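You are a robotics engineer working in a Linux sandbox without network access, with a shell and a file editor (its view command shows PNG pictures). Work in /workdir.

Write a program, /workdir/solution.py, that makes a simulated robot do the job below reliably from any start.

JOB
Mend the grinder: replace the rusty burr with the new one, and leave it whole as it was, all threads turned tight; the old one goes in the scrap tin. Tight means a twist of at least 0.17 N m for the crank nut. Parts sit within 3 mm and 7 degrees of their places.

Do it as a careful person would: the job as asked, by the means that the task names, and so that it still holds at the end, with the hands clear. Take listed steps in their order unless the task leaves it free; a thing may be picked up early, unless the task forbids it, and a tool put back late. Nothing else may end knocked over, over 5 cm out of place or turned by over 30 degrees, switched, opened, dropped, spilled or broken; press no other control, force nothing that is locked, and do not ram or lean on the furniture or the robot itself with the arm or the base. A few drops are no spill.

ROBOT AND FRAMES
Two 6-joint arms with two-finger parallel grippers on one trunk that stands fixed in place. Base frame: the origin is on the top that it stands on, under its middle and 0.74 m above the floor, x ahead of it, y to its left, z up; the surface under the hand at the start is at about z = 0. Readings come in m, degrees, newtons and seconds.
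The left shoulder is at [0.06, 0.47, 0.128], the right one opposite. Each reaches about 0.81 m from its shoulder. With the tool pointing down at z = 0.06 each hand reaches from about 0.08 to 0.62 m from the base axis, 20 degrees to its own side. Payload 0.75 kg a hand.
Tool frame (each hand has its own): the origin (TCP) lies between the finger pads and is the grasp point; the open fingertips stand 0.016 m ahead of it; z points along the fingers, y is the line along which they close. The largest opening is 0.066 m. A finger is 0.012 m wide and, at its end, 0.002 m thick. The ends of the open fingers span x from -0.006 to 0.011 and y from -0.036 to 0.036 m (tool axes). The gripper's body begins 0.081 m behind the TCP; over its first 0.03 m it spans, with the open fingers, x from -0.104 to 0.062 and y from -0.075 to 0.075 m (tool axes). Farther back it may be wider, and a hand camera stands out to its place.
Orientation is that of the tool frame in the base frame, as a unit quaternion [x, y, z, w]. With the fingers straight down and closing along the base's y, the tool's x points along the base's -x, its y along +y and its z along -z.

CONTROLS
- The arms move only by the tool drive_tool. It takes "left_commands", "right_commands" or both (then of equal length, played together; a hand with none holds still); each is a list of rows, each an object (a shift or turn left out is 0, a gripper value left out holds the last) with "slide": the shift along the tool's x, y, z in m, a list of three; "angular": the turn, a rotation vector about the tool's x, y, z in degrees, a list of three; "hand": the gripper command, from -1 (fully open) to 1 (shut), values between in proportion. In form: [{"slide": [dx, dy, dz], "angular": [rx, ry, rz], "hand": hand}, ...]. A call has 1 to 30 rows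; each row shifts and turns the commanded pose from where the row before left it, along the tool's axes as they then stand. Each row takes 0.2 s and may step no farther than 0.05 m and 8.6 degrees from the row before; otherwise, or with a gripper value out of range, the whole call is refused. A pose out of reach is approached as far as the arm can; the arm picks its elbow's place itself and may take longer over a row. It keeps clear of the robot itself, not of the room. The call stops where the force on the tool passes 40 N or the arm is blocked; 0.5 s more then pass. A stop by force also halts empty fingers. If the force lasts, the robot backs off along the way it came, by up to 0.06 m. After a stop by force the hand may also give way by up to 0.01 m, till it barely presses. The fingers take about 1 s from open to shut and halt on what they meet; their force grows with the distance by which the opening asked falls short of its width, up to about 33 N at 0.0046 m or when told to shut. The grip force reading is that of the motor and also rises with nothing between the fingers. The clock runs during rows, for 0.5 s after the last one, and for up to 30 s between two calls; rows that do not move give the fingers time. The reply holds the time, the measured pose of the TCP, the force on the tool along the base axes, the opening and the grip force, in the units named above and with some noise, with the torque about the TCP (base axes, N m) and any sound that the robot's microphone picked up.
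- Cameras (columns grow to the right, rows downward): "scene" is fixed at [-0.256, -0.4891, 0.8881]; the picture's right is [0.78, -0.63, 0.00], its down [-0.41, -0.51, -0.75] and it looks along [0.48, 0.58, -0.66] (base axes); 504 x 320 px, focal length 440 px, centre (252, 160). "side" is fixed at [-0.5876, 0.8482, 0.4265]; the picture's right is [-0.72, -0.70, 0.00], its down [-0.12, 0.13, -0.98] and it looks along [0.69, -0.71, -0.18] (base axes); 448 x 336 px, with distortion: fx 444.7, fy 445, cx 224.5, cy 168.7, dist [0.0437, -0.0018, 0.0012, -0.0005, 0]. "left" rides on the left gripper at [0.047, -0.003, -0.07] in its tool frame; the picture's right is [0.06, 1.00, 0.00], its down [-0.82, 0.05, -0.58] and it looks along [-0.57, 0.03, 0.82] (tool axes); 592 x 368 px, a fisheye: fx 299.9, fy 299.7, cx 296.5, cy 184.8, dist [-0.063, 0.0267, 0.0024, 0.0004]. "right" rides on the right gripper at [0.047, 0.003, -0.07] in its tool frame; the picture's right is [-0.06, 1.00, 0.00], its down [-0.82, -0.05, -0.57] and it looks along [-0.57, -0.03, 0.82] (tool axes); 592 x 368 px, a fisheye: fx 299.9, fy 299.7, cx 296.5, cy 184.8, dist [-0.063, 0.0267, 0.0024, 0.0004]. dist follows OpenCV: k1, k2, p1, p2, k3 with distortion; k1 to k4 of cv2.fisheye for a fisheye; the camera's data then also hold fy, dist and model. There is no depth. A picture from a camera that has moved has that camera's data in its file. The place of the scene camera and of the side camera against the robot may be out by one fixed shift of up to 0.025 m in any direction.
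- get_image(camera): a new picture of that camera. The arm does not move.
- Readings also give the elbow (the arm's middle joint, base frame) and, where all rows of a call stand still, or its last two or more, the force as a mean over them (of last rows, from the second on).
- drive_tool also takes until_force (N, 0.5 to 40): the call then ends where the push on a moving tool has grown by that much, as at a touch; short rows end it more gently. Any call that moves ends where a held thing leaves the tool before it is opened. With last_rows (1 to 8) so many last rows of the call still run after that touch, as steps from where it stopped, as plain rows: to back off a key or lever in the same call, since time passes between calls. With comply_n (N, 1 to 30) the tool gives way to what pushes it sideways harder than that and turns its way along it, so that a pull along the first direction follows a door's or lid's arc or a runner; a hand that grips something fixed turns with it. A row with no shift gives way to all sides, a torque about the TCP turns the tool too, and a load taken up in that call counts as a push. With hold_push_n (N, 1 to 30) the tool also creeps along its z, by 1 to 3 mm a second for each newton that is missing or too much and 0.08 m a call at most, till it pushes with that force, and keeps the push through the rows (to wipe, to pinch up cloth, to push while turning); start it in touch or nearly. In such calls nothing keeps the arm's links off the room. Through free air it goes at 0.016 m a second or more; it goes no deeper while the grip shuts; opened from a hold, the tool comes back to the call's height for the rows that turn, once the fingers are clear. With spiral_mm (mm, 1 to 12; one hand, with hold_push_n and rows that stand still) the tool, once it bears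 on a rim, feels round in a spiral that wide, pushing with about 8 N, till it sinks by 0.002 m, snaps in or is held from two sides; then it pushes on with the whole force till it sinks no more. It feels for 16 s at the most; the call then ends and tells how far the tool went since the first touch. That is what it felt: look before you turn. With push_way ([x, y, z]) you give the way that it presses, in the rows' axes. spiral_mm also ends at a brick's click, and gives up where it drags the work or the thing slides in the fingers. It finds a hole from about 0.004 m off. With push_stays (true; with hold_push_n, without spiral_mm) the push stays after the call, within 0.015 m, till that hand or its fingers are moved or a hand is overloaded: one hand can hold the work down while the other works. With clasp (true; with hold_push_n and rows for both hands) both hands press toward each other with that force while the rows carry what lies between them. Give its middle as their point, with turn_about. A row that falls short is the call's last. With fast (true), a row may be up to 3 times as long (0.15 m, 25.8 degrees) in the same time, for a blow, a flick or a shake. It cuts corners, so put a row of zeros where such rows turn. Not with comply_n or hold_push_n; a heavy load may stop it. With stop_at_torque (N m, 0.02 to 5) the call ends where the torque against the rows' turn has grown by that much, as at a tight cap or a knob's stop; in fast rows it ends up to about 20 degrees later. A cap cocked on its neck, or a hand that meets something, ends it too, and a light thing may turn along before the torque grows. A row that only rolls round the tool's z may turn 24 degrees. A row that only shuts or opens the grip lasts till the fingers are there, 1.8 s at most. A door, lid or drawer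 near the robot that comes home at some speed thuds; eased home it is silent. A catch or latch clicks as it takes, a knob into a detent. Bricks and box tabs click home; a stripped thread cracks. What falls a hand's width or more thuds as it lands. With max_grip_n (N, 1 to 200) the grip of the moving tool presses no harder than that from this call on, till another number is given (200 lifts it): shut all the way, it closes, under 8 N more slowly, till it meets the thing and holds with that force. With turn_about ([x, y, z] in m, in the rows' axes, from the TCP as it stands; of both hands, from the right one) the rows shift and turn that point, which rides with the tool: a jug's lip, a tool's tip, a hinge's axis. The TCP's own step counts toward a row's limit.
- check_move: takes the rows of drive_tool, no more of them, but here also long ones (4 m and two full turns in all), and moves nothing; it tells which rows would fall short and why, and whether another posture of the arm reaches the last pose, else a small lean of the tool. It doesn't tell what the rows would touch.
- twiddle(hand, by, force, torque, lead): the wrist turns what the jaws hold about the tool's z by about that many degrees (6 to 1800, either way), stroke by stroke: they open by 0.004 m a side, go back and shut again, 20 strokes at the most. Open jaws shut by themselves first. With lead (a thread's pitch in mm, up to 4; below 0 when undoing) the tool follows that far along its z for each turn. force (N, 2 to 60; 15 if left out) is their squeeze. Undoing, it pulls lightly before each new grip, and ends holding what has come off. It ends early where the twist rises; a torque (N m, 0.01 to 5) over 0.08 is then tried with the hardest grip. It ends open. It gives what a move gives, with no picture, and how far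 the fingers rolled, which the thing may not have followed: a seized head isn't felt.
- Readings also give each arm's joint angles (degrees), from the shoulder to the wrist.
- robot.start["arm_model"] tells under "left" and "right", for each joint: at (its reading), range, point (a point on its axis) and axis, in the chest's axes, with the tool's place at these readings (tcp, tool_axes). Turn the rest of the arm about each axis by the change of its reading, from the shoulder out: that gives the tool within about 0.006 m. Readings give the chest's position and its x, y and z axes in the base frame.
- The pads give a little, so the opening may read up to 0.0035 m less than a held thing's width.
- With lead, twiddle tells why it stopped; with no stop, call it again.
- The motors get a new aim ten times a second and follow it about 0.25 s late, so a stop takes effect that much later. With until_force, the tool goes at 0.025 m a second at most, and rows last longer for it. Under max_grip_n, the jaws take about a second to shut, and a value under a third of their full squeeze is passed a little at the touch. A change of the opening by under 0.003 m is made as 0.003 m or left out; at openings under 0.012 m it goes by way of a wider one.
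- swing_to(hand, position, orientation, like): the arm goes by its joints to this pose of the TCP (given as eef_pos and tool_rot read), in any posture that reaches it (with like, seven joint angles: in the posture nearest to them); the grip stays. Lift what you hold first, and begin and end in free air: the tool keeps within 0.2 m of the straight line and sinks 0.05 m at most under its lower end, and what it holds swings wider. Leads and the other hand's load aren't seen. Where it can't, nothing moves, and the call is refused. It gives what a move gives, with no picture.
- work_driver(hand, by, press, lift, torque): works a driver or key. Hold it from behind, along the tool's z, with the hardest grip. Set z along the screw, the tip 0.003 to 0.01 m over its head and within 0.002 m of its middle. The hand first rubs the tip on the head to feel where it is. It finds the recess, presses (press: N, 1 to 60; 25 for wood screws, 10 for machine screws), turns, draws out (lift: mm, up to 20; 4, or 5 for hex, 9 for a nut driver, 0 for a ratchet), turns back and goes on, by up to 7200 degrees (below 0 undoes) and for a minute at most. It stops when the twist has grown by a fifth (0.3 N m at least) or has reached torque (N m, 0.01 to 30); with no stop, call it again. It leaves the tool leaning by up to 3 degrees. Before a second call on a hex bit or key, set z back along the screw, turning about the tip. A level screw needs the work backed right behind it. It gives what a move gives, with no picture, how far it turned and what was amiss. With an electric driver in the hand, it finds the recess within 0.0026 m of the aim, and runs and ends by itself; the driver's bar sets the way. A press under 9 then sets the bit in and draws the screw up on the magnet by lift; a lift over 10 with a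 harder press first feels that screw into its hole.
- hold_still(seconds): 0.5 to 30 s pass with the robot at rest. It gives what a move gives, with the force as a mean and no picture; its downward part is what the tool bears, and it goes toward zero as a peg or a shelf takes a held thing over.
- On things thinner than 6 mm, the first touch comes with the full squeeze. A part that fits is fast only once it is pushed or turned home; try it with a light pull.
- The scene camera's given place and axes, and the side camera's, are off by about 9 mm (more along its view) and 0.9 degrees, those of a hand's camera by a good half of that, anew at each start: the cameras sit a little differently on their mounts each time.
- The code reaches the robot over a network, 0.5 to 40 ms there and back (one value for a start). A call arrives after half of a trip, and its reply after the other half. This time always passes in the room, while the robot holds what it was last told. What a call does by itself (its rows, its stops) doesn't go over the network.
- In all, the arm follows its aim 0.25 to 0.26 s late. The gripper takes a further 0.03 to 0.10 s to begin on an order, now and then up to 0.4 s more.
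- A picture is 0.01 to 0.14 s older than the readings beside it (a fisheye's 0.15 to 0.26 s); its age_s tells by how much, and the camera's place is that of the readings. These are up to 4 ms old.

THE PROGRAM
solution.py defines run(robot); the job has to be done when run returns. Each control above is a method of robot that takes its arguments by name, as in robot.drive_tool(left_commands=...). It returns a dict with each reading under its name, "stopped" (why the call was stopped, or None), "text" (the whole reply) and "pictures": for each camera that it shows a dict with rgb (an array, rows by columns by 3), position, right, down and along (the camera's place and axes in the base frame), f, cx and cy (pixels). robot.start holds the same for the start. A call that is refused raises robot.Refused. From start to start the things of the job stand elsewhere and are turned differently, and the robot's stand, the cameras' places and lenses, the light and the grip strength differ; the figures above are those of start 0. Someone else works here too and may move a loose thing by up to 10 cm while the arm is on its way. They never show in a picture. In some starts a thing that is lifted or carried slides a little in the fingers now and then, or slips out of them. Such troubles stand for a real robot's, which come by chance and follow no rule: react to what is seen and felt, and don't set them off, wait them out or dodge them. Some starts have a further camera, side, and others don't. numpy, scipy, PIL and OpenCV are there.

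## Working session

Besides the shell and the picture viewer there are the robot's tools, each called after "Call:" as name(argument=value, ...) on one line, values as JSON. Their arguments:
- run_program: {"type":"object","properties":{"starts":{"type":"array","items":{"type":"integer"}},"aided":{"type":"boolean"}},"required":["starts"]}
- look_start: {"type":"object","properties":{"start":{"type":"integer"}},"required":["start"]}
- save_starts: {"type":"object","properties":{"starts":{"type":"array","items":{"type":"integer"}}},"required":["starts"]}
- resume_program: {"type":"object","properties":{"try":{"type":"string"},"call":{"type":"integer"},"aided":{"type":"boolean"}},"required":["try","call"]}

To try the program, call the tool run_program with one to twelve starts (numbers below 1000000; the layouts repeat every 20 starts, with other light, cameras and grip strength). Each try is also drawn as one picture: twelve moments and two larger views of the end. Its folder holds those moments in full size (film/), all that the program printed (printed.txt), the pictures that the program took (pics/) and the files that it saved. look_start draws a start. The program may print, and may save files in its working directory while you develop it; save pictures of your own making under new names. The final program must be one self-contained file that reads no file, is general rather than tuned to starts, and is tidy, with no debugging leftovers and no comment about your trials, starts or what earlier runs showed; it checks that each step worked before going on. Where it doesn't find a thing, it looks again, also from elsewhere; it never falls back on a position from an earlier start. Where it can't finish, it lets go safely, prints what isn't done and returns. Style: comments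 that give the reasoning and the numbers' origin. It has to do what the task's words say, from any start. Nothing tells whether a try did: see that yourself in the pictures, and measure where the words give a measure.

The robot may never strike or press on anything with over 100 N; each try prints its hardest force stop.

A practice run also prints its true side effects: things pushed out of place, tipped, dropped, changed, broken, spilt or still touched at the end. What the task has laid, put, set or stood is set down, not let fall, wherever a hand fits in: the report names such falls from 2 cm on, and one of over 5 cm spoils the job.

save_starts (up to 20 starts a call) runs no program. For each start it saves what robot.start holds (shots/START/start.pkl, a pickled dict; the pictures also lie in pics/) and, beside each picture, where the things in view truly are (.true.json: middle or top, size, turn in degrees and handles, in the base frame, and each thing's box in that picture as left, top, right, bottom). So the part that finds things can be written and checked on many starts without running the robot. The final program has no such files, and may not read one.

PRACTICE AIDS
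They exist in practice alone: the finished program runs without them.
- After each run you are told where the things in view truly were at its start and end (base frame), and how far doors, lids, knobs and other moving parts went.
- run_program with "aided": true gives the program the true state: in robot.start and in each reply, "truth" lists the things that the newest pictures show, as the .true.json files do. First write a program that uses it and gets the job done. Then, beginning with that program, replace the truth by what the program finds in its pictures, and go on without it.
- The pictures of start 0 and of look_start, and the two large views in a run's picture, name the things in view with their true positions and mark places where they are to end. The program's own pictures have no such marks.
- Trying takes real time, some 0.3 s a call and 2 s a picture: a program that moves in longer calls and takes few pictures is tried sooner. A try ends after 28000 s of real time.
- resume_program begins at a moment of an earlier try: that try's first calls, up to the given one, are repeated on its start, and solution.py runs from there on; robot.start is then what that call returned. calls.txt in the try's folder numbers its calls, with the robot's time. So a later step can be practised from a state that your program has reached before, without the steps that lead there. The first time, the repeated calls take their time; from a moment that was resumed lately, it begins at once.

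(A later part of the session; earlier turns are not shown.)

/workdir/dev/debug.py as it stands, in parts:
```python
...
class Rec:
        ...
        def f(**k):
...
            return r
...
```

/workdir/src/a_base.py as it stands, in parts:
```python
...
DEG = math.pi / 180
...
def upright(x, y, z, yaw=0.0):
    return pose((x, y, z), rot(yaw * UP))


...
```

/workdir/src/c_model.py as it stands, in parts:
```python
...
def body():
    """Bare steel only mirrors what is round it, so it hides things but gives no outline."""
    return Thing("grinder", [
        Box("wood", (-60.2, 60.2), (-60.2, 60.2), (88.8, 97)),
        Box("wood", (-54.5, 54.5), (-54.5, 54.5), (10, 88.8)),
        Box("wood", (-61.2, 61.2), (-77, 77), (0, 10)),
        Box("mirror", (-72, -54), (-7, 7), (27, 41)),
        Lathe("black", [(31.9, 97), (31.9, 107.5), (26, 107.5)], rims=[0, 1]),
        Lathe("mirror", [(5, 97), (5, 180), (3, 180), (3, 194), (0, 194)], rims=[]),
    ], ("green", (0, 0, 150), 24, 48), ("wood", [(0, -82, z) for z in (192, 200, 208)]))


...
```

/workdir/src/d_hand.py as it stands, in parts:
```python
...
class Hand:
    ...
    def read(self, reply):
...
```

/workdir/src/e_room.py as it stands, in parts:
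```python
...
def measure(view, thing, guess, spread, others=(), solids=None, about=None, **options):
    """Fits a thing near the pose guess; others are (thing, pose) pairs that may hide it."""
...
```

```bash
        """A close picture of the grinder, by which the hand has been corrected."""
        heading = hand.bearing(self.body.T[:3, 3]) if heading is None else heading
        for turn, distance in ((0, 0.22), (0, 0.28), (30, 0.25), (-30, 0.25)):
            view = self.look_at(hand, self.body.T[:3, 3] + 0.11 * UP, distance, heading + turn * DEG)
            if view and self.sight(hand, view):
                return view
        raise Setback("the grinder is not to be seen where it stood")

    def spot(self, view, thing):
        """Finds a thing standing on the table or in the tin: where it was, else anywhere."""
        known = [] if thing.T is None else [thing.T]
        for guess in itertools.chain(known, candidates(view, thing)):
            place = apply(guess, thing.anchor)
            if self.over(self.body, place, (0.066, 0.082)) or self.room.at(
                    self.room.leaflet * self.leaflet_found, place) > 0.03:
                continue
            in_tin = thing is not self.tin and self.over(self.tin, place, 0.05)
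            yaw = yaw_of(guess)
            if known and thing.period:
                yaw = yaw_of(thing.T) + wrap(yaw - yaw_of(thing.T), thing.period)
            guess = thing.standing(*guess[:2, 3], yaw, TIN_FLOOR * in_tin)
            found = measure(view, thing, guess, (8, 8, 3, 0.6, 0.6, 10),
                            self.around(place, thing, self.tin))
            if convincing(found):
                self.note(thing, found.T)
                return True
        return False

    def note(self, thing, T):
        middle = (T @ thing.middle)[:3, 3]
        thing.T, thing.seen = upright(*middle, yaw_of(T)) @ inv(thing.middle), True
        say("  note", thing.name, versus(thing))  #D

    def spot_mounted(self, view, part):
        """Finds a part on the grinder: in its seat, or stuck on the way there."""
        others, best = self.around(self.body.T[:3, 3], part), NO_FIT
        yaw = yaw_of(self.body.T)
        for height in [0] + part.gates + [THREAD] * (part is self.nut):
            for turn in np.arange(0, part.period or 1, 20 * DEG) if height else [0]:
                guess = upright(*self.body.T[:2, 3], height, yaw + turn)
                found = measure(view, part, guess, (1.5, 1.5, 3, 2, 2, 8), others,
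                                about=pose(part.pad * UP))
                best = max(best, found, key=lambda f: f.share * convincing(f))
            if best.share > 0.7:
                break
        if convincing(best):
            if part.period and abs(wrap(yaw_of(best.T) - yaw_of(part.T))) > part.period / 2:
                best = best._replace(T=best.T @ upright(0, 0, 0, part.period))
            part.T, part.seen = best.T, True
            say("  mounted", part.name, mmdeg(self.misfit(part)), round(best.share, 2), versus(part))  #D
        return convincing(best)

    def weigh(self, hand, view):
        """Measures how the part sits in the fingers. They centre it between them and keep it
        parallel to them, but it may slide or swing along the pads."""
        part, best = hand.load, NO_FIT
        others, pad = self.around(hand.T[:3, 3], part), pose(PAD)
        for swing in (0, 8, -8, 18, -18):
            held = pad @ pose(R=rot([0, swing * DEG, 0])) @ inv(pad) @ hand.held
            found = measure(view, part, hand.T @ held, (3, 1, 3, 1, 4, 3), others,
                            about=inv(held) @ pad)
            best = max(best, found, key=lambda f: f.share * convincing(f))
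            if best.share > 0.75:
                break
        if convincing(best):
            held = inv(hand.T) @ best.T
            say("  weigh", part.name, mmdeg(gap(hand.held @ pose(part.pad * UP), held @ pose(part.pad * UP))), round(best.share, 2), best.count)  #D
            hand.held = held
        return convincing(best)

    # ------------------------------------------------------------ searching

    def lookouts(self, near):
        """Pictures of the table, beginning at the place near and going farther and farther."""
        places = [np.array([x, y, 0.0]) for x in (0.12, 0.27, 0.42) for y in np.linspace(-0.4, 0.4, 6)]
        places.sort(key=lambda place: np.linalg.norm(place[:2] - near[:2]))
        first = near * (1, 1, 0)
        for place, turn, distance in ([(first, 0, 0.25), (first, 50, 0.33)]
                                      + [(place, 0, 0.38) for place in places]):
            hand = self.nearest(place)
            if self.room.at(self.room.leaflet * self.leaflet_found, place) < 0.1:
                view = self.look_at(hand, place, distance, hand.bearing(place) + turn * DEG)
                if view:
                    yield view

    def locate(self, thing, hand=None):
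        """Looks for a thing where it was last, then round about."""
        near = self.body.T[:3, 3] if thing.T is None else apply(thing.T, thing.middle[:3, 3])
        thing.seen = False
        if thing.T is not None and self.over(self.body, near, 0.11) and near[2] > 0.09:
            hand = hand or self.nearest(near)
            for turn in (0, 50):
                view = self.face_grinder(hand, heading_of(hand.T) + turn * DEG if hand.roll_at(hand.T) ** 2 < 1
                                         else hand.bearing(near) + turn * DEG)
                if self.spot_mounted(view, thing):
                    return
            thing.T = None
        elif hand:
            view = self.look_at(hand, near, 0.2, heading_of(hand.T))
            if view and self.spot(view, thing):
                return
        if not any(self.spot(view, thing) for view in self.lookouts(near)):
            raise Trouble(f"the {thing.name} is not to be found")

    def find_grinder(self, hand):
        """Finds the whole grinder with a hand whose readings may still be off by degrees."""
        solids = self.body.solids + self.hopper.solids + self.crank.solids
        side = np.sign(hand.shoulder[1])
        places = [(x, side * y, 0.1) for y in (0.05, 0.2, -0.1, 0.35) for x in (0.25, 0.15, 0.38)]
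        if self.body.T is not None:
            places = [self.body.T[:3, 3] + 0.1 * UP] + places
        for place in places:
            view = self.look_at(hand, np.array(place), 0.32)
            for guess in candidates(view, self.body) if view else ():
                found = measure(view, self.body, guess, (15, 15, 15, 4, 4, 8), (), solids,
                                reaches=(16, 12, 9, 6, 4, 3, 2, 2))
                if convincing(found) and found.count > 100:
                    if self.body.T is None:
                        for thing in (self.body, self.nut, self.crank, self.hopper, self.old):
                            thing.T, thing.seen = upright(*found.T[:2, 3], 0, yaw_of(found.T)), True
                    self.calibrate(hand, view, found)
                    return True
        return False

    def survey(self):
        """Each hand is corrected by the grinder from three sides and then maps its half."""
        self.leaflet_found, views = False, []
        hands = sorted(self.hands, key=lambda hand: abs(hand.T[1, 3]))
        for hand in hands:
            if not self.find_grinder(hand):
                raise Trouble(f"the {hand.side} hand does not find the grinder")
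            place = self.body.T[:3, 3]
            for turn in (-40, 40):
                view = self.look_at(hand, place + 0.1 * UP, 0.28, hand.bearing(place) + turn * DEG)
                if view and self.sight(hand, view):
                    views.append(view)
            for out, heading in ((0.05, 0), (0.2, 0)):
                view = self.look_at(hand, place + (0.05, out * np.sign(hand.shoulder[1]), 0), 0.38, heading)
                if view:
                    views.append(view)
        self.leaflet_found = self.room.find_leaflet(views)
        if not self.leaflet_found:
            raise Trouble("the leaflet is not to be found, so it cannot be kept clear of")
        # From here on the grinder is the fixed point that the hands are corrected by.
        self.doubt[12:], self.doubt[:, 12:] = 0, 0
        say("survey", versus(self.body), [hand.offset / DEG for hand in self.hands])  #D
        for thing in (self.tin, self.new):
            if not any(self.spot(view, thing) for view in views):
                self.locate(thing)
E
cat > src/g_job.py <<'E'


# ---------------------------------------------------------------- the job

PITCH = 1 * MM
THREAD = 6 * MM
STROKE = 160 * DEG
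NUT_OPEN = 0.036
TIGHT = 0.17
TRIES = 8


class Job(Scene):
    """Takes the parts from place to place."""

    # ------------------------------------------------------------ choosing grips and places

    def effort(self, floors, hand, part, T, lift):
        """How awkward it is for the open hand to stand at T and to rise by lift from there."""
        strain = max(hand.strain(T), hand.strain(raised(T, lift)))
        if strain == math.inf:
            return strain
        least, wanted = self.room.depths(floors, hand, T, part.hand_shape)
        return math.inf if least > 0 else strain + 25 * np.clip(wanted, 0, 0.04)

    def goals(self, part, where):
        """The poses that would do for a part, and the floors and the lift that go with them."""
        if where == "tin":
            poses = [part.standing(*self.tin.T[:2, 3], yaw * DEG, TIN_FLOOR) for yaw in range(0, 360, 15)]
            return poses, self.room.floors(self.things(part, self.tin)), 0.05
        step = 2 * math.pi if part is self.hopper else part.period or 15 * DEG
        poses = [self.body.T @ upright(0, 0, 0, yaw) for yaw in np.arange(0, 6.2, step)]
        return poses, self.room.floors(self.things(part, *self.grinder())), part.clear + 4 * MM

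    def best_goal(self, hand, part, grip, poses, floors, lift):
        return min(((self.effort(floors, hand, part, P @ grip, lift), P) for P in poses),
                   key=lambda option: option[0])

    def plan(self, part, where):
        """Hand, grip and goal for a part. The goal is None where it has to go onto the table,
        be it to stay there or for the other hand to take it on."""
        if self.mounted(part):
            _, floors, lift = self.goals(part, "seat")
            lift -= self.misfit(part)[2]
        else:
            floors, lift = self.room.floors(self.things(part, self.tin)), 0.03
        goals = None if where == "table" else self.goals(part, where)
        options = []
        for hand, (grip, cost) in itertools.product(self.hands, part.grips):
            cost += self.effort(floors, hand, part, part.T @ grip, lift)
            if cost < math.inf:
                options.append((cost + 3, hand, grip, None))
                if goals:
                    more, goal = self.best_goal(hand, part, grip, *goals)
                    options.append((cost + more, hand, grip, goal))
        if not options:
            raise Trouble(f"neither hand can take the {part.name} where it lies")
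        cost, hand, grip, goal = min(options, key=lambda option: option[0])
        say("plan", part.name, where, hand.side, round(cost, 2), "turn", round(heading_of(grip) / DEG), "lean", round(180 - tilt_of(grip) / DEG), "direct" if goal is not None else "park")  #D
        return hand, grip, goal

    def parking(self, hand, part, grip, where):
        """A place on the table with room round it, seen to be bare, from which the part can go on
        to where it is wanted."""
        target = self.tin if where == "tin" else self.body
        taker = hand if where == "table" else min(
            self.hands, key=lambda other: np.linalg.norm(other.shoulder[:2] - target.T[:2, 3]))
        floors = self.room.floors(self.things(part))
        taken = self.room.heights(self.things(part)) > 0
        if part is not self.new and not self.mounted(self.new):
            taken |= self.room.within(self.new.T[:3, 3], 0.06)
        space = cv2.distanceTransform(np.uint8(~taken), cv2.DIST_L2, 5) * Room.CELL
        options = []
        for place in self.room.grid[::4, ::4].reshape(-1, 3):
            away = np.linalg.norm(place - self.body.T[:3, 3])
            if away > 0.36 or place[0] < 0.06 or self.room.at(space, place) < 0.04:
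                continue
            for turn in (0, 30, -30, 60, -60):
                P = part.standing(*place[:2], hand.bearing(place) + turn * DEG - heading_of(grip))
                if hand.strain(P @ grip) == math.inf:
                    continue
                free = self.room.at(space, part.points(P)).min()
                if free > 0.025:
                    again = P @ upright(0, 0, 0, taker.bearing(place) - hand.bearing(place)) @ grip
                    options.append((3 * away + 20 * max(0, 0.07 - free) + sum(
                        self.effort(floors, who, part, T, 0.08)
                        for who, T in ((hand, P @ grip), (taker, again))), P))
        options = [P for cost, P in sorted(options, key=lambda option: option[0]) if cost < math.inf]
        for _ in range(5):
            if not options:
                break
            P = options[0]
            view = None if hand.load else self.look_at(hand, (P @ part.middle)[:3, 3], 0.3)
            if view is None:
                return P
            bare, shown = self.room.bare(view)
            if not self.mounted(self.new) and part is not self.new:
                before = self.new.T
                if self.spot(view, self.new) and np.linalg.norm(gap(before, self.new.T)[:3]) > 0.02:
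                    return self.parking(hand, part, grip, where)
            near = lambda chart: cv2.blur(np.float32(chart), (9, 9))
            doubtful, covered = near(~bare), near(shown & ~bare)
            for option in options[:60]:
                if self.room.at(doubtful, part.points(option)).max() < 0.1:
                    say("parking", part.name, option[:2, 3], round(yaw_of(option) / DEG))  #D
                    return option
            options = [P for P in options[1:] if self.room.at(covered, part.points(P)).max() < 0.1]
        raise Trouble(f"there is no room on the table for the {part.name}")

    # ------------------------------------------------------------ taking

    def reach_for(self, hand, part, grip):
        """Brings the open fingers round a part, looking twice on the way."""
        if self.mounted(part):
            hand.jaws(OPEN)
            self.face_grinder(hand, heading_of(part.T @ grip))
            T = self.upright_on_shaft(part) @ grip
            self.travel(hand, raised(T, min(0.022, hand.headroom(T))))
            self.sight(hand, hand.look())
        else:
            hand.jaws(OPEN)
            for back, up in ((0.045, 0.075), (0.005, 0.03)):
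                before, T = part.T, part.T @ grip
                self.travel(hand, pose(up * UP - back * way(heading_of(T))) @ T)
                part.seen = False
                if not self.spot(hand.look(), part):
                    raise Setback(f"the {part.name} is not where it was")
                if np.linalg.norm(gap(before @ grip, part.T @ grip) * (1, 1, 1, 0, 0, 0.1)) > 0.025:
                    raise Setback(f"the {part.name} has been moved")
            T = part.T @ grip
            hand.line(raised(T, 0.025))
        if part.opening < OPEN:
            hand.jaws(part.opening)
        hand.line(raised(T, 3 * MM), step=0.007)
        hand.settle(T, within=0.7 * MM)
        say("  at grip", mmdeg(gap(T, hand.T)))  #D

    def upright_on_shaft(self, part):
        error = self.misfit(part)
        if self.lies(part) == "seat":
            error[:3] = 0
        return upright(*(self.body.T @ pose(error[:3]))[:3, 3], yaw_of(part.T))

    def pick(self, hand, part, grip):
        self.reach_for(hand, part, grip)
        if part is self.nut and self.mounted(part):
            self.unscrew(hand)
        else:
            hand.take(part)

    def lift(self, hand):
        """Straight up till the part is off the shaft or the table; then a look at it."""
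        part = hand.load
        P = hand.T @ hand.held
        on_shaft = self.over(self.body, P[:3, 3], 0.03)
        rise = part.clear + 8 * MM - P[2, 3] if on_shaft else 0.02 - (P[2, 3] + part.foot)
        if rise > 0:
            T = raised(hand.T, min(rise, hand.headroom(hand.T)))
            hand.line(T, step=0.005)
            hand.settle(T, within=1.5 * MM, tries=3)
        if not self.weigh(hand, hand.look()):
            say("  not weighed")  #D

    def unscrew(self, hand):
        """Strokes of the wrist till a light pull lifts the nut. The fingers centre the arm on the
        nut as they turn, so it is left where they put it."""
        part = self.nut
        left = THREAD - self.misfit(part)[2]
        for _ in range(14):
            hand.take(part)
            hand.load = None
            start = hand.q[5]
            hand.roll(STROKE)
            lead = PITCH * (hand.q[5] - start) / (2 * math.pi)
            left -= lead
            hand.nudge(lead)
            say("  stroke", round(left / MM, 1), hand.T[:3, 3] * 1000, hand.width, hand.twist)  #D
            if left < 0.4 * PITCH:
                before, command = hand.T[2, 3], hand.command
                hand.line(raised(hand.T, 9 * MM), step=0.003, touching=True)
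                say("  pull", (hand.T[2, 3] - before) * 1000, hand.force)  #D
                if hand.T[2, 3] - before > 4 * MM:
                    part.T = hand.T @ inv(part.grips[0][0])
                    return hand.take(part)
                hand.send([command])
            hand.jaws(NUT_OPEN)
            hand.roll(-STROKE)
        raise Setback("the nut does not come off")

    # ------------------------------------------------------------ putting

    def height(self, hand, T):
        return hand.T[2, 3] - T[2, 3]

    def release(self, hand):
        part = hand.load
        hand.relax()
        hand.let_go(part.opening)
        hand.line(raised(hand.T, min(0.03, hand.headroom(hand.T))), step=0.006)

    def set_down(self, hand, goal):
        """Lowers the part till the arm stops following its command."""
        part = hand.load
        self.travel(hand, raised(goal @ inv(hand.held), 0.035))
        view = hand.look()
        self.weigh(hand, view)
        if self.over(self.tin, goal[:3, 3], 0.03):
            if not self.spot(view, self.tin):
                self.locate(self.tin)
            if not self.over(self.tin, goal[:3, 3], 0.012):
                raise Setback("the tin has been moved")
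        T = goal @ inv(hand.held)
        hand.line(raised(T, 0.008), step=0.007)
        hand.settle(raised(T, 0.006), within=1.5 * MM, tries=3)
        for depth in (3, 6, 9):
            hand.line(raised(T, -depth * MM), step=0.003, touching=True)
            if self.height(hand, T) > (2.5 - depth) * MM:
                break
        say("  down", mmdeg(gap(T, hand.T)), depth, hand.force)  #D
        self.release(hand)

    def creep(self, hand, T, lowest):
        """Down in steps of 2 mm, keeping to the axis, as far as lowest or till something bars it."""
        for height in np.arange(self.height(hand, T) - 2 * MM, lowest - MM, -2 * MM):
            hand.settle(raised(T, height), within=0.3 * MM, tries=1)
            say("    creep", round(height / MM, 1), mmdeg(gap(T, hand.T)), hand.force)  #D
            if self.height(hand, T) - height > 3 * MM:
                break

    def wiggle(self, hand, goal, lowest):
        """Bears lightly on the part and circles it, turning it to and fro, till it sinks."""
        T, start = goal @ inv(hand.held), self.height(hand, goal @ inv(hand.held))
        for radius, turn in itertools.product((0.8, 1.6, 2.6), (0, 3, -3)):
            hand.line(*[pose(radius * MM * way(a) + (start - 3.5 * MM) * UP) @ goal
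                        @ upright(0, 0, 0, turn * radius / 1.6 * DEG) @ inv(hand.held)
                        for a in np.arange(0, 6.3, 0.52)], touching=True)
            say("    wiggle", radius, turn, mmdeg(gap(T, hand.T)), hand.force)  #D
            if self.height(hand, T) < max(lowest, start - 2.5 * MM):
                return True
        return False

    def insert(self, hand, goal):
        """Threads the part onto the shaft and takes it down to its seat."""
        part = hand.load
        hover = raised(goal @ inv(hand.held), part.clear + 8 * MM)
        hover = raised(hover, min(0, hand.headroom(hover)))
        self.travel(hand, hover)
        for gate in part.gates:
            T = goal @ inv(hand.held)
            if self.height(hand, T) > gate + 8 * MM and gate != part.gates[0] or part.clear > gate and gate == part.gates[0]:
                hand.settle(raised(T, self.height(hand, T)), within=1.5 * MM, tries=3)
                hand.line(raised(T, gate + 6 * MM), step=0.005)
            if gate == part.gates[0]:
                view = hand.look()
                self.sight(hand, view)
                if not self.weigh(hand, view):
                    raise Setback(f"the {part.name} is not to be made out in the fingers")
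                T = goal @ inv(hand.held)
                hand.settle(raised(T, gate + 4 * MM), within=0.35 * MM)
                say("  over gate", mmdeg(gap(T, hand.T)), versus(part, hand))  #D
            self.creep(hand, T, gate - 5 * MM)
            if self.height(hand, T) > gate - 3 * MM and not self.wiggle(hand, goal, gate - 3 * MM):
                raise Setback(f"the {part.name} does not go on")
        seat = THREAD if part is self.nut else 0
        self.creep(hand, T, seat - 4 * MM)
        if self.height(hand, T) > seat + 3 * MM and not self.wiggle(hand, goal, seat + 2 * MM):
            raise Setback(f"the {part.name} does not go home")
        say("  home", mmdeg(gap(T, hand.T)), versus(part, hand))  #D
        if part is self.nut:
            self.tighten(hand, T, self.run_down(hand))
        else:
            self.release(hand)

    def run_down(self, hand):
        """Strokes till the twist rises. Returns what the wrist reads while the nut runs freely."""
        idle, part = [], self.nut
        for _ in range(12):
            start = hand.q[5]
            if hand.roll(-STROKE, step=8 * DEG, stop_at_torque=0.1):
                break
            idle.append(hand.twist)
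            say("  stroke", hand.T[:3, 3] * 1000, hand.width, hand.twist)  #D
            hand.nudge(PITCH * (hand.q[5] - start) / (2 * math.pi))
            hand.let_go(NUT_OPEN)
            hand.roll(STROKE)
            hand.jaws(0)
            if abs(hand.width - part.width) > 3 * MM:
                raise Setback("the nut has come off the shaft")
        else:
            raise Setback("the nut does not take the thread")
        hand.let_go(NUT_OPEN)
        return np.median(idle) if idle else hand.twist

    def tighten(self, hand, T, idle):
        """Small steps from rest, till the twist beyond the wrist's friction is safely over TIGHT.
        Each bite is short, since the fingers walk off a nut that no longer turns."""
        self.tight = False
        for bite in range(4):
            start = self.body.T @ self.nut.grip(heading_of(T) + (8 - 8 * bite) * DEG, 0)
            hand.roll(hand.ik(start, hand.q)[5])
            hand.settle(start, within=0.7 * MM)
            hand.jaws(0)
            twists = []
            while len(twists) < 8 and not self.tight:
                hand.roll(hand.command[5] - 2 * DEG)
                twists.append(hand.twist - idle)
                self.tight = len(twists) > 1 and np.mean(twists[-2:]) > 1.3 * TIGHT
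            say("  bite", idle, np.array(twists), hand.width, mmdeg(gap(start, hand.T)))  #D
            hand.relax()
            hand.jaws(NUT_OPEN)
            if self.tight:
                break
        hand.line(raised(hand.T, min(0.03, hand.headroom(hand.T))), step=0.006)

    # ------------------------------------------------------------ the steps

    def bring(self, part, where):
        """Takes a part to the "table", the "tin" or its "seat", and sees that it is there."""
        hand = None
        for _ in range(TRIES):
            try:
                if not (hand and hand.load):
                    if not part.seen:
                        self.locate(part, hand)
                    if self.lies(part) == where:
                        return
                    hand, grip, goal = self.plan(part, where)
                    spare = self.parking(hand, part, grip, where) if goal is None else None
                    self.pick(hand, part, grip)
                self.lift(hand)
                if spare is None:
                    cost, goal = self.best_goal(hand, part, inv(hand.held), *self.goals(part, where))
                    if cost == math.inf:
                        spare = self.parking(hand, part, inv(hand.held), where)
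                if spare is not None:
                    turn = heading_of(spare @ grip) - heading_of(spare @ inv(hand.held))
                    self.set_down(hand, spare @ upright(0, 0, 0, 0 if part.period else turn))
                elif where == "tin":
                    self.set_down(hand, goal)
                else:
                    self.insert(hand, goal)
            except Setback as setback:
                print(f"Trying again: {setback}.")
                say("SETBACK", setback)  #D
                if hand and not hand.load:
                    hand.jaws(max(hand.width, part.opening))
        raise Trouble(f"the {part.name} could not be brought to the {where}")

    def steps(self):
        return [("find the grinder, the new burr and the tin", self.survey),
                ("take the crank nut off", lambda: self.bring(self.nut, "table")),
                ("take the crank off", lambda: self.bring(self.crank, "table")),
                ("take the hopper off", lambda: self.bring(self.hopper, "table")),
                ("put the rusty burr in the tin", lambda: self.bring(self.old, "tin")),
                ("seat the new burr", lambda: self.bring(self.new, "seat")),
                ("put the hopper back", lambda: self.bring(self.hopper, "seat")),
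                ("put the crank back", lambda: self.bring(self.crank, "seat")),
                ("screw the crank nut tight", lambda: self.bring(self.nut, "seat"))]

    def leave(self):
        for hand in self.hands:
            self.rest(hand)


def run(robot):
    robot = recorded(robot)  #D
    job = Job(robot)
    job, first = resumed(job)  #D
    steps = job.steps()
    del steps[:first]  #D
    try:
        while steps:
            say("=====", steps[0][0]); checkpoint(job, 9 - len(steps))  #D
            steps[0][1]()
            steps.pop(0)
    except (Trouble, robot.Refused) as trouble:
        print(f"Stopped: {trouble}. Not done: {'; '.join(name for name, _ in steps)}.")
        say("STOPPED", trouble)  #D
    job.leave()
    say("END", len(steps), robot.last["t"])  #D
E
sed -i 's/^import math$/import itertools\nimport math/' src/a_base.py
python3 - <<'E'
s=open('/workdir/src/c_model.py').read()
s=s.replace('''        self.opening = min(OPEN, self.width + 0.024)
''','''        self.opening = min(OPEN, self.width + 0.024)
        self.hand_shape = hand_points(self.opening)
''')
open('/workdir/src/c_model.py','w').write(s)
E
cat > dev/debug.py <<'E'
# ---- development helpers, prepended to the development build only
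import pickle, os, sys, time, json
import numpy as np
np.set_printoptions(suppress=True, precision=2, linewidth=220)
RESUME = None
class Rec:
    def __init__(s, robot):
        s.robot=robot; s.start=robot.start; s.Refused=robot.Refused; s.n=0; s.f=open('out.txt','w'); s.last=robot.start
        s.truth={}; s.log=open('log.pkl','wb'); s.pics=0; s.fits=open('fits.pkl','wb'); s.t0=time.time()
        s.keep('start',{},robot.start)
    def keep(s,n,k,r):
        for t in r.get('truth') or []:
            if 'centre' in t or 'top' in t: s.truth[t['name']]=dict(t,call=s.n)
        if 't' in r: s.last=r
        pickle.dump((n,k,r),s.log); s.log.flush()
    def __getattr__(s,n):
        def f(**k):
            r=getattr(s.robot,n)(**k); s.n+=1
            if n=='get_image': s.pics+=1
            s.keep(n,k,r)
            if r.get('stopped'): say('  stopped:',r['stopped'][:110])
            for l in r.get('text','').split('\n'):
                if 'sound' in l.lower() or 'heard' in l.lower(): say('  ',l[:150])
            return r
        return f
REC=None
def recorded(robot):
    global REC
    REC=Rec(robot); return REC
def say(*a):
    if REC is None: print(*a)
    else: print(f'[{REC.n} p{REC.pics} {REC.last.get("t",0):.0f}s]',*a,file=REC.f,flush=True)
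def mmdeg(g): return np.r_[g[:3]*1000,g[3:]/DEG]
NAMES={'grinder':'grinder hopper','crank':'grinder crank','hopper':'grinder hopper'}
def versus(thing,hand=None):
    T=thing.T if hand is None else hand.T@hand.held
    m=(T@thing.middle)[:3,3]
    s=f'at {np.round(m*1000,1)} yaw {yaw_of(T)/DEG:.1f} tilt {tilt_of(T)/DEG:.1f}'
    t=REC and REC.truth.get(NAMES.get(thing.name,thing.name))
    if t: s+=f' | truth@{t["call"]} {np.array(t.get("centre",t.get("top")))*1000} yaw {t.get("yaw",0)+90} tilt {t.get("tilt")}'
    return s
def trace(view,thing,solids,hiding,guess,found):
    if REC is None: return
    if not hasattr(view,'n'): view.n=REC.pics
    e=outline(view,solids,found.T,hiding,4) if found.count else outline(view,solids,inv(view.T)@guess,hiding,4)
    g=np.zeros(0,bool)
    if len(e.pixels):
        off,sure=find_edges(view,e,2); g=(sure>0)&(np.abs(off)<1.2)
    pickle.dump(dict(pic=view.n,call=REC.n,name=thing.name,px=e.pixels,good=g,share=found.share,count=found.count,T=found.T,guess=inv(view.T)@guess,cam=view.T),REC.fits); REC.fits.flush()
def checkpoint(job,k):
    class P(pickle.Pickler):
        def persistent_id(p,o):
            if o is REC: return 'robot'
            if isinstance(o,type) and globals().get(o.__name__) is o: return 'class:'+o.__name__
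    P(open(f'ck{k}.pkl','wb')).dump((REC.n,job)); say('checkpoint',k,'call',REC.n)
def resumed(job):
    if not RESUME: return job,0
    class U(pickle.Unpickler):
        def persistent_load(p,i): return REC if i=='robot' else globals()[i[6:]]
    REC.n,old=U(open(f'/workdir/runs/{RESUME[0]}/ck{RESUME[1]}.pkl','rb')).load()
    for a,b in zip(old.everything,job.everything):
        T,seen=a.T,a.seen; a.__dict__.update(b.__dict__); a.T,a.seen=T,seen
    for k,v in job.__dict__.items(): old.__dict__.setdefault(k,v)
    return old,RESUME[1]
E
cat > build.py <<'E'
"""python3 build.py dev [run step] | final"""
import sys,glob,re
src=''.join(open(f).read() for f in sorted(glob.glob('/workdir/src/*.py')))
if sys.argv[1]=='dev':
    src=open('/workdir/dev/debug.py').read()+src
    if len(sys.argv)>2: src=src.replace('RESUME = None',f'RESUME = ({sys.argv[2]!r},{int(sys.argv[3])})')
else:
    src=''.join(l for l in src.splitlines(True) if not l.rstrip().endswith('#D'))
compile(src,'solution.py','exec')
open('/workdir/solution.py','w').write(src); print(len(src.splitlines()),'lines')
E
python3 - <<'E'
s=open('/workdir/dev/load.py').read()
s=s.replace("''.join(open(f).read() for f in sorted(glob.glob('/workdir/src/*.py')))","open('/workdir/dev/debug.py').read()+''.join(open(f).read() for f in sorted(glob.glob('/workdir/src/*.py')))")
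s+='''
def stream(path):
    f=open(path,'rb')
    while True:
        try: yield pickle.load(f)
        except (EOFError,pickle.UnpicklingError): return
def pictures(run):
    out=[None]; last=None
    for n,k,r in stream(f'/workdir/runs/{run}/log.pkl'):
        if 'left_eef_pos' in r: last=r
        if n=='get_image': out.append((r['pictures'][k['camera']],k['camera'],last,r.get('truth')))
    return out
'''
open('/workdir/dev/load.py','w').write(s)
E
cat > show.py <<'E'
"""show.py run pics(comma / a-b) [scale] [cols] : pictures with the last fit of each thing drawn"""
import sys; sys.path.insert(0,'/workdir/dev')
from load import *
run=sys.argv[1]; P=pictures(run); F=list(stream(f'/workdir/runs/{run}/fits.pkl'))
idx=[]
for a in sys.argv[2].split(','):
    a=a.split('-'); idx+=range(int(a[0]),min(len(P)-1,int(a[-1]))+1)
s=float(sys.argv[3]) if len(sys.argv)>3 else 1; cols=int(sys.argv[4]) if len(sys.argv)>4 else 3
ims=[]
for i in idx:
    v=View(P[i][0]); best={}
    for f in F:
        if f['pic']==i and f['share']>=best.get(f['name'],{'share':-1})['share']: best[f['name']]=f
    sets=[]
    if len(sys.argv)<=5:
        for f in best.values(): sets+=[(f['px'][f['good']],(255,255,0)),(f['px'][~f['good']],(255,0,255))]
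    ims.append(draw(v,sets,s=s,text=f'{i} {P[i][1][0]} '+' '.join(f"{n} {f['share']:.2f}/{f['count']}" for n,f in best.items())))
grid(ims,cols,'/workdir/v/a.png')
E
python3 build.py dev
cat > /tmp/t.py <<'E'
import sys,time; sys.path.insert(0,'/workdir/dev')
from load import *
# a kinematic stand-in: the arms go where they are told; used to test planning only
class Fake:
    Refused=Exception
    def __init__(s,n): s.start=pickle.load(open(f'/workdir/shots/{n}/start.pkl','rb'))
for n in range(20):
    t0=time.time()
    job=Job(Fake(n)); job.leaflet_found=False
    for h in job.hands:
        v=View(job.hands[0].robot.start['pictures'][h.side]); v.T=h.T@h.eye; hide_fingers(v,h.width,inv(h.eye))
        solids=job.body.solids+job.hopper.solids+job.crank.solids
        for g in candidates(v,job.body):
            f=measure(v,job.body,g,(15,15,15,4,4,8),(),solids,reaches=(16,12,9,6,4,3,2,2))
            print(n,h.side,g[:3,3],round(yaw_of(g)/DEG),'->',f.T[:3,3],round(yaw_of(f.T)/DEG),round(f.share,2),f.count)
        T=job.viewpoint(h,np.array([.25,.05*np.sign(h.shoulder[1]),.1]),.32)
        r=job.room.route(job.room.floors([]),h,T,job.shape(h))
        print('   start',h.T[:3,3],'vp',T[:3,3],round(heading_of(T)/DEG),round(180-tilt_of(T)/DEG),r and len(r),round(time.time()-t0,1))
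E
python3 /tmp/t.py 2>&1 | sed 's/np.float64//g' | head -150
```

```text
1730 lines
fingers left 0.9841269841269841 [-1.84  0.22 -1.16 -0.01  0.07 -0.66]
fingers right 0.9841269841269841 [ 0.89  0.06  2.53  0.15 -0.09 -0.26]
0 left [0.24 0.09 0.  ] -174 -> [0.23 0.09 0.01] 178 0.72 150
0 left [ 0.36 -0.03  0.  ] -153 -> [ 0.4  -0.06 -0.01] -143 0.3 40
   start [0.27 0.23 0.36] vp [0.22 0.12 0.33] -66 0 14 0.5
   start [ 0.3  -0.47  0.32] vp [ 0.22 -0.12  0.33] 66 0 34 0.7
fingers left 0.9920634920634921 [-0.19  2.01 -0.88 -0.16 -0.02 -0.41]
fingers right 1.0 [ 3.77  2.58 -3.19 -0.3   0.09 -0.04]
1 left [0.25 0.1  0.  ] 0 -> [ 0.26  0.09 -0.  ] 0 0.9 235
1 left [0.61 0.01 0.  ] -120 -> [ 0.6  -0.01  0.  ] -108 0.26 34
   start [0.28 0.21 0.36] vp [0.22 0.12 0.33] -66 0 13 0.5
   start [ 0.3  -0.47  0.32] vp [ 0.23 -0.11  0.32] 66 0 34 0.7
fingers left 1.0 [ 5.59 -1.18 -2.31 -0.02  0.09 -0.24]
fingers right 1.0 [ 3.68  4.09 -1.97 -0.02  0.11 -0.18]
2 left [0.38 0.03 0.  ] 174 -> [0.39 0.03 0.01] 166 0.1 15
   start [0.3  0.47 0.35] vp [0.23 0.11 0.32] -66 0 34 0.5
2 right [0.21 0.01 0.  ] 3 -> [ 0.21  0.01 -0.  ] -1 0.81 149
2 right [ 0.41 -0.17  0.  ] -132 -> [ 0.42 -0.16 -0.02] -135 0.13 40
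2 right [ 0.75 -0.18  0.  ] 36 -> [ 0.74 -0.19 -0.01] 36 0.07 17
   start [ 0.26 -0.13  0.36] vp [ 0.23 -0.12  0.32] 66 0 16 0.8
fingers left 1.0 [-1.81  2.54  6.57 -0.47  0.09 -0.18]
fingers right 0.9603174603174603 [ 1.54 -1.85  3.21  0.61 -0.   -0.01]
   start [0.3  0.47 0.35] vp [0.22 0.12 0.33] -66 0 34 0.4
3 right [0.19 0.08 0.  ] 6 -> [ 0.19  0.08 -0.01] 4 0.72 119
3 right [ 0.5  -0.04  0.  ] -33 -> [ 0.47 -0.06  0.02] -39 0.08 20
   start [ 0.25 -0.14  0.36] vp [ 0.22 -0.12  0.33] 66 0 15 0.7
fingers left 1.0 [-0.11  0.61  0.25  0.1   0.08 -0.2 ]
fingers right 0.9603174603174603 [-3.08  1.29 13.7   0.14  0.01  0.41]
   start [0.3  0.47 0.35] vp [0.22 0.12 0.33] -66 0 34 0.4
4 right [0.24 0.   0.  ] 18 -> [0.23 0.   0.  ] -2 0.82 119
   start [ 0.3  -0.18  0.36] vp [ 0.22 -0.12  0.34] 66 0 14 0.6
fingers left 1.0 [ 7.23 -1.13 -6.95 -0.38  0.04  0.16]
fingers right 1.0 [-2.28  3.33  5.98  0.13 -0.01 -0.14]
   start [0.3  0.47 0.32] vp [0.23 0.11 0.32] -66 0 34 0.4
   start [ 0.3  -0.47  0.32] vp [ 0.22 -0.12  0.33] 66 0 33 0.5
fingers left 1.0 [-4.41 -3.81  5.96 -0.19  0.14 -0.06]
fingers right 1.0 [ 5.76  0.49 -4.25 -0.13  0.08  0.3 ]
6 left [0.32 0.04 0.  ] 171 -> [ 0.31  0.03 -0.01] 167 0.07 23
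   start [0.31 0.28 0.36] vp [0.22 0.12 0.33] -66 0 19 0.5
   start [ 0.3  -0.47  0.32] vp [ 0.23 -0.11  0.32] 66 0 34 0.6
fingers left 1.0 [ 4.99  0.62 -4.84 -0.19  0.06 -0.02]
fingers right 0.9920634920634921 [-5.37  1.9   0.38 -0.02  0.12  0.02]
   start [0.3  0.47 0.35] vp [0.22 0.11 0.32] -66 0 34 0.4
7 right [ 0.25 -0.07  0.  ] 24 -> [ 0.23 -0.08  0.01] 19 0.36 49
   start [ 0.31 -0.28  0.36] vp [ 0.22 -0.12  0.33] 66 0 19 0.6
fingers left 0.9682539682539683 [-0.72  0.02 -7.08 -0.26  0.01 -0.53]
fingers right 1.0 [ 5.41  2.24 -2.33 -0.09  0.07  0.37]
8 left [0.29 0.1  0.  ] -6 -> [ 0.29  0.1  -0.  ] 0 0.9 313
   start [0.28 0.21 0.36] vp [0.22 0.12 0.32] -66 0 13 0.5
   start [ 0.3  -0.47  0.32] vp [ 0.23 -0.11  0.32] 66 0 34 0.6
fingers left 1.0 [-0.18 -3.88 -6.02 -0.67  0.1   0.2 ]
fingers right 1.0 [-2.5   2.02  4.17  0.24  0.15 -0.08]
9 left [ 0.25 -0.    0.  ] -180 -> [ 0.26 -0.01 -0.  ] -177 0.73 183
9 left [ 0.65 -0.08  0.  ] -126 -> [ 0.63 -0.09  0.01] -130 0.21 26
   start [0.26 0.12 0.36] vp [0.23 0.12 0.32] -66 0 16 0.5
   start [ 0.3  -0.47  0.32] vp [ 0.22 -0.12  0.33] 66 0 33 0.7
fingers left 0.9761904761904762 [-4.31  5.21 11.25 -0.43  0.15  0.02]
fingers right 0.9444444444444444 [-4.58 -3.72  2.86  0.24  0.15  0.01]
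   start [0.3  0.47 0.35] vp [0.22 0.12 0.34] -66 0 34 0.4
10 right [0.24 0.03 0.  ] -12 -> [0.24 0.03 0.01] -2 0.8 175
10 right [0.75 0.17 0.  ] 39 -> [ 0.74  0.18 -0.02] 38 0.12 21
10 right [0.46 0.02 0.  ] -24 -> [ 0.46  0.   -0.  ] -16 0.19 44
10 right [0.31 0.02 0.  ] -36 -> [0.32 0.   0.02] -25 0.14 35
   start [ 0.27 -0.12  0.36] vp [ 0.22 -0.12  0.33] 66 0 15 0.8
fingers left 0.9920634920634921 [-2.3   2.88 -2.36 -0.22 -0.05 -0.02]
fingers right 1.0 [-4.08 -1.41  2.05 -0.15 -0.01 -0.13]
11 left [0.29 0.05 0.  ] -138 -> [ 0.3   0.03 -0.  ] -144 0.34 94
11 left [0.35 0.09 0.  ] -105 -> [ 0.33  0.11 -0.01] -110 0.11 31
   start [0.26 0.13 0.36] vp [0.22 0.12 0.32] -66 0 15 0.6
   start [ 0.3  -0.47  0.32] vp [ 0.22 -0.12  0.33] 66 0 33 0.7
fingers left 0.9920634920634921 [-7.86 -1.26  5.63  0.23  0.12 -0.51]
fingers right 0.9603174603174603 [ 7.32  1.14 -0.18 -0.12  0.07  0.19]
12 left [0.3  0.06 0.  ] 153 -> [ 0.3   0.02 -0.01] 158 0.23 29
   start [0.3  0.47 0.35] vp [0.22 0.12 0.33] -66 0 33 0.4
12 right [0.29 0.02 0.  ] -39 -> [0.28 0.02 0.01] -47 0.5 137
   start [ 0.27 -0.11  0.36] vp [ 0.23 -0.11  0.33] 66 0 16 0.7
fingers left 1.0 [-9.7   5.65  8.78 -0.39  0.14  0.08]
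fingers right 0.9920634920634921 [ 2.03  2.46 -2.14 -0.33 -0.04  0.36]
   start [0.3  0.47 0.35] vp [0.21 0.12 0.34] -66 0 33 0.4
13 right [0.24 0.02 0.  ] -24 -> [0.23 0.01 0.01] -1 0.85 198
13 right [ 0.43 -0.19  0.  ] -135 -> [ 0.43 -0.18 -0.01] -143 0.1 30
13 right [ 0.31 -0.01  0.  ] -45 -> [ 0.3 -0.  -0. ] -36 0.1 23
13 right [0.17 0.04 0.  ] 21 -> [0.18 0.02 0.01] 5 0.15 22
   start [ 0.25 -0.14  0.36] vp [ 0.23 -0.12  0.32] 66 0 16 0.8
fingers left 0.9603174603174603 [  9.54   0.17 -12.28   0.2    0.04  -0.73]
fingers right 1.0 [ 2.58 -3.65  5.5  -0.13  0.15  0.14]
14 left [0.29 0.05 0.  ] -138 -> [0.28 0.04 0.  ] -149 0.46 132
14 left [ 0.75 -0.08  0.  ] -168 -> [ 0.74 -0.09  0.01] -170 0.09 14
   start [0.25 0.14 0.36] vp [0.23 0.11 0.32] -66 0 15 0.5
   start [ 0.3  -0.47  0.32] vp [ 0.22 -0.11  0.33] 66 0 34 0.7
fingers left 1.0 [ 1.01 -1.4  -0.7  -0.4  -0.04 -0.22]
fingers right 1.0 [ 2.47 -0.73  0.54  0.58  0.08 -0.18]
15 left [0.29 0.11 0.  ] 162 -> [ 0.29  0.07 -0.02] -180 0.78 121
   start [0.3  0.47 0.32] vp [0.22 0.12 0.33] -66 0 34 0.5
   start [ 0.3  -0.47  0.32] vp [ 0.22 -0.11  0.33] 66 0 34 0.6
fingers left 0.9920634920634921 [-2.79 -0.21  5.07 -0.23  0.11  0.25]
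fingers right 1.0 [ 3.15 -2.04 -8.75  0.19  0.05  0.31]
16 left [0.28 0.06 0.  ] 177 -> [ 0.27  0.06 -0.  ] -179 0.77 177
16 left [0.35 0.05 0.  ] -147 -> [0.35 0.07 0.02] -143 0.1 25
   start [0.3  0.19 0.36] vp [0.22 0.12 0.33] -66 0 13 0.5
   start [ 0.3  -0.47  0.32] vp [ 0.22 -0.11  0.32] 66 0 34 0.7
fingers left 1.0 [ 3.17  3.84 -2.96  0.02  0.09 -0.66]
fingers right 1.0 [-10.05  -0.51   7.89   0.34   0.07   0.24]
   start [0.3  0.47 0.35] vp [0.22 0.11 0.32] -66 0 34 0.4
17 right [ 0.31 -0.07  0.  ] -33 -> [ 0.33 -0.08  0.  ] -33 0.31 82
17 right [ 0.45 -0.19  0.  ] -159 -> [ 0.45 -0.22  0.02] -158 0.13 43
   start [ 0.27 -0.22  0.36] vp [ 0.22 -0.13  0.33] 66 0 13 0.7
fingers left 1.0 [ 1.14 -2.4  -0.51 -0.15  0.15 -0.16]
fingers right 1.0 [ 4.65  4.02  2.37  0.36  0.08 -0.53]
18 left [0.31 0.17 0.  ] -174 -> [ 0.31  0.17 -0.01] -179 0.79 228
   start [0.29 0.3  0.36] vp [0.23 0.12 0.33] -66 0 20 0.4
   start [ 0.3  -0.47  0.32] vp [ 0.23 -0.11  0.33] 66 0 34 0.6
fingers left 1.0 [ 3.27 -2.99 -0.17 -0.1   0.06 -0.81]
fingers right 1.0 [-6.15 -3.63  7.27 -0.01  0.11  0.61]
   start [0.3  0.47 0.35] vp [0.23 0.12 0.33] -66 0 34 0.4
19 right [0.24 0.   0.  ] 3 -> [ 0.23 -0.    0.  ] -1 0.86 191
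19 right [ 0.44 -0.15  0.  ] -123 -> [ 0.45 -0.14 -0.01] -127 0.14 44
   start [ 0.26 -0.12  0.36] vp [ 0.22 -0.12  0.33] 66 0 15 0.6
```

```bash
cd /workdir; python3 - <<'E'
s=open('src/f_scene.py').read()
s=s.replace('''                found = measure(view, self.body, guess, (15, 15, 15, 4, 4, 8), (), solids,
                                reaches=(16, 12, 9, 6, 4, 3, 2, 2))
''','''                found = max((measure(view, self.body, upright(*guess[:3, 3], yaw * DEG),
                                     (15, 15, 15, 4, 4, 10), (), solids,
                                     reaches=(16, 12, 9, 6, 4, 3, 2, 2))
                             for yaw in range(0, 360, 30)), key=lambda f: f.share * f.count)
''')
open('src/f_scene.py','w').write(s)
s=open('src/c_model.py').read()
s=s.replace('''("green", (0, 0, 150), 24, 48), ("wood", [(0, -82, z) for z in (192, 200, 208)]))''','''("green", (0, 0, 150), 24, 48))''')
open('src/c_model.py','w').write(s)
E
python3 build.py dev
```

```text
1732 lines
```

Call:
run_program(starts=[0,4], aided=true)

```text
start 0: the program ran to its end; ended at 530 s after 361 calls; force stops 0; side effects: none; picture: runs/016_start0/film.png
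truly, at the start (base frame, m): new burr middle [0.186, 0.257, 0.011], turned 46.0 degrees; grinder hopper middle [0.245, 0.1, 0.138], turned -90.0 degrees; grinder crank middle [0.245, 0.058, 0.189], turned -90.0 degrees; crank nut middle [0.245, 0.1, 0.188], turned -90.0 degrees; rusty burr middle [0.245, 0.1, 0.108], turned -90.0 degrees; scrap tin top [0.239, -0.068, 0.004], turned 89.0 degrees; grinder drawer middle [0.227, 0.1, 0.028], slid to 0.0 (shut 0.0, open 0.065); leaflet middle [0.469, 0.013, 0.133], turned -97.0 degrees
truly, at the end (base frame, m): 
truly, parts that move: grinder drawer slides from 0 (shut) to 65 (open) mm: 0 at the start, 0 to 0 on the way, 0 at the end
Trying again: the tin has been moved.
Trying again: the new burr slipped out of the fingers.
Trying again: the new burr is not where it was.
Trying again: the new burr is not where it was.
Trying again: the new burr is not where it was.
Trying again: the new burr is not where it was.
Trying again: the new burr is not where it was.
Trying again: the new burr is not where it was.
Trying again: the new burr is not where it was.
Stopped: the new burr could not be brought to the seat. Not done: seat the new burr; put the hopper back; put the crank back; screw the crank nut tight.

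start 4: the program ran to its end; ended at 830 s after 572 calls; force stops 0; side effects: none; picture: runs/016_start4/film.png
truly, at the start (base frame, m): new burr middle [0.196, 0.165, 0.011], turned -137.0 degrees; grinder hopper middle [0.245, 0.0, 0.138], turned -90.0 degrees; grinder crank middle [0.245, -0.042, 0.189], turned -90.0 degrees; crank nut middle [0.245, 0.0, 0.188], turned -90.0 degrees; rusty burr middle [0.245, 0.0, 0.108], turned -90.0 degrees; scrap tin top [0.132, -0.24, 0.004], turned -128.0 degrees; grinder drawer middle [0.227, 0.0, 0.028], slid to 0.0 (shut 0.0, open 0.065); scrap tin middle [0.132, -0.24, 0.013], turned -128.0 degrees; leaflet middle [0.551, 0.066, 0.133], turned -92.0 degrees
truly, at the end (base frame, m): new burr middle [0.245, 0.0, 0.108], turned -90.0 degrees; grinder hopper middle [0.245, 0.0, 0.138], turned -89.0 degrees; grinder crank middle [0.241, -0.042, 0.189], turned -95.0 degrees; crank nut middle [0.245, 0.0, 0.189], turned -40.0 degrees; rusty burr middle [0.137, -0.246, 0.015], turned -106.0 degrees; scrap tin top [0.132, -0.24, 0.004], turned -128.0 degrees; scrap tin middle [0.132, -0.24, 0.013], turned -128.0 degrees
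truly, parts that move: grinder drawer slides from 0 (shut) to 65 (open) mm: 0 at the start, 0 to 0 on the way, 0 at the end
```

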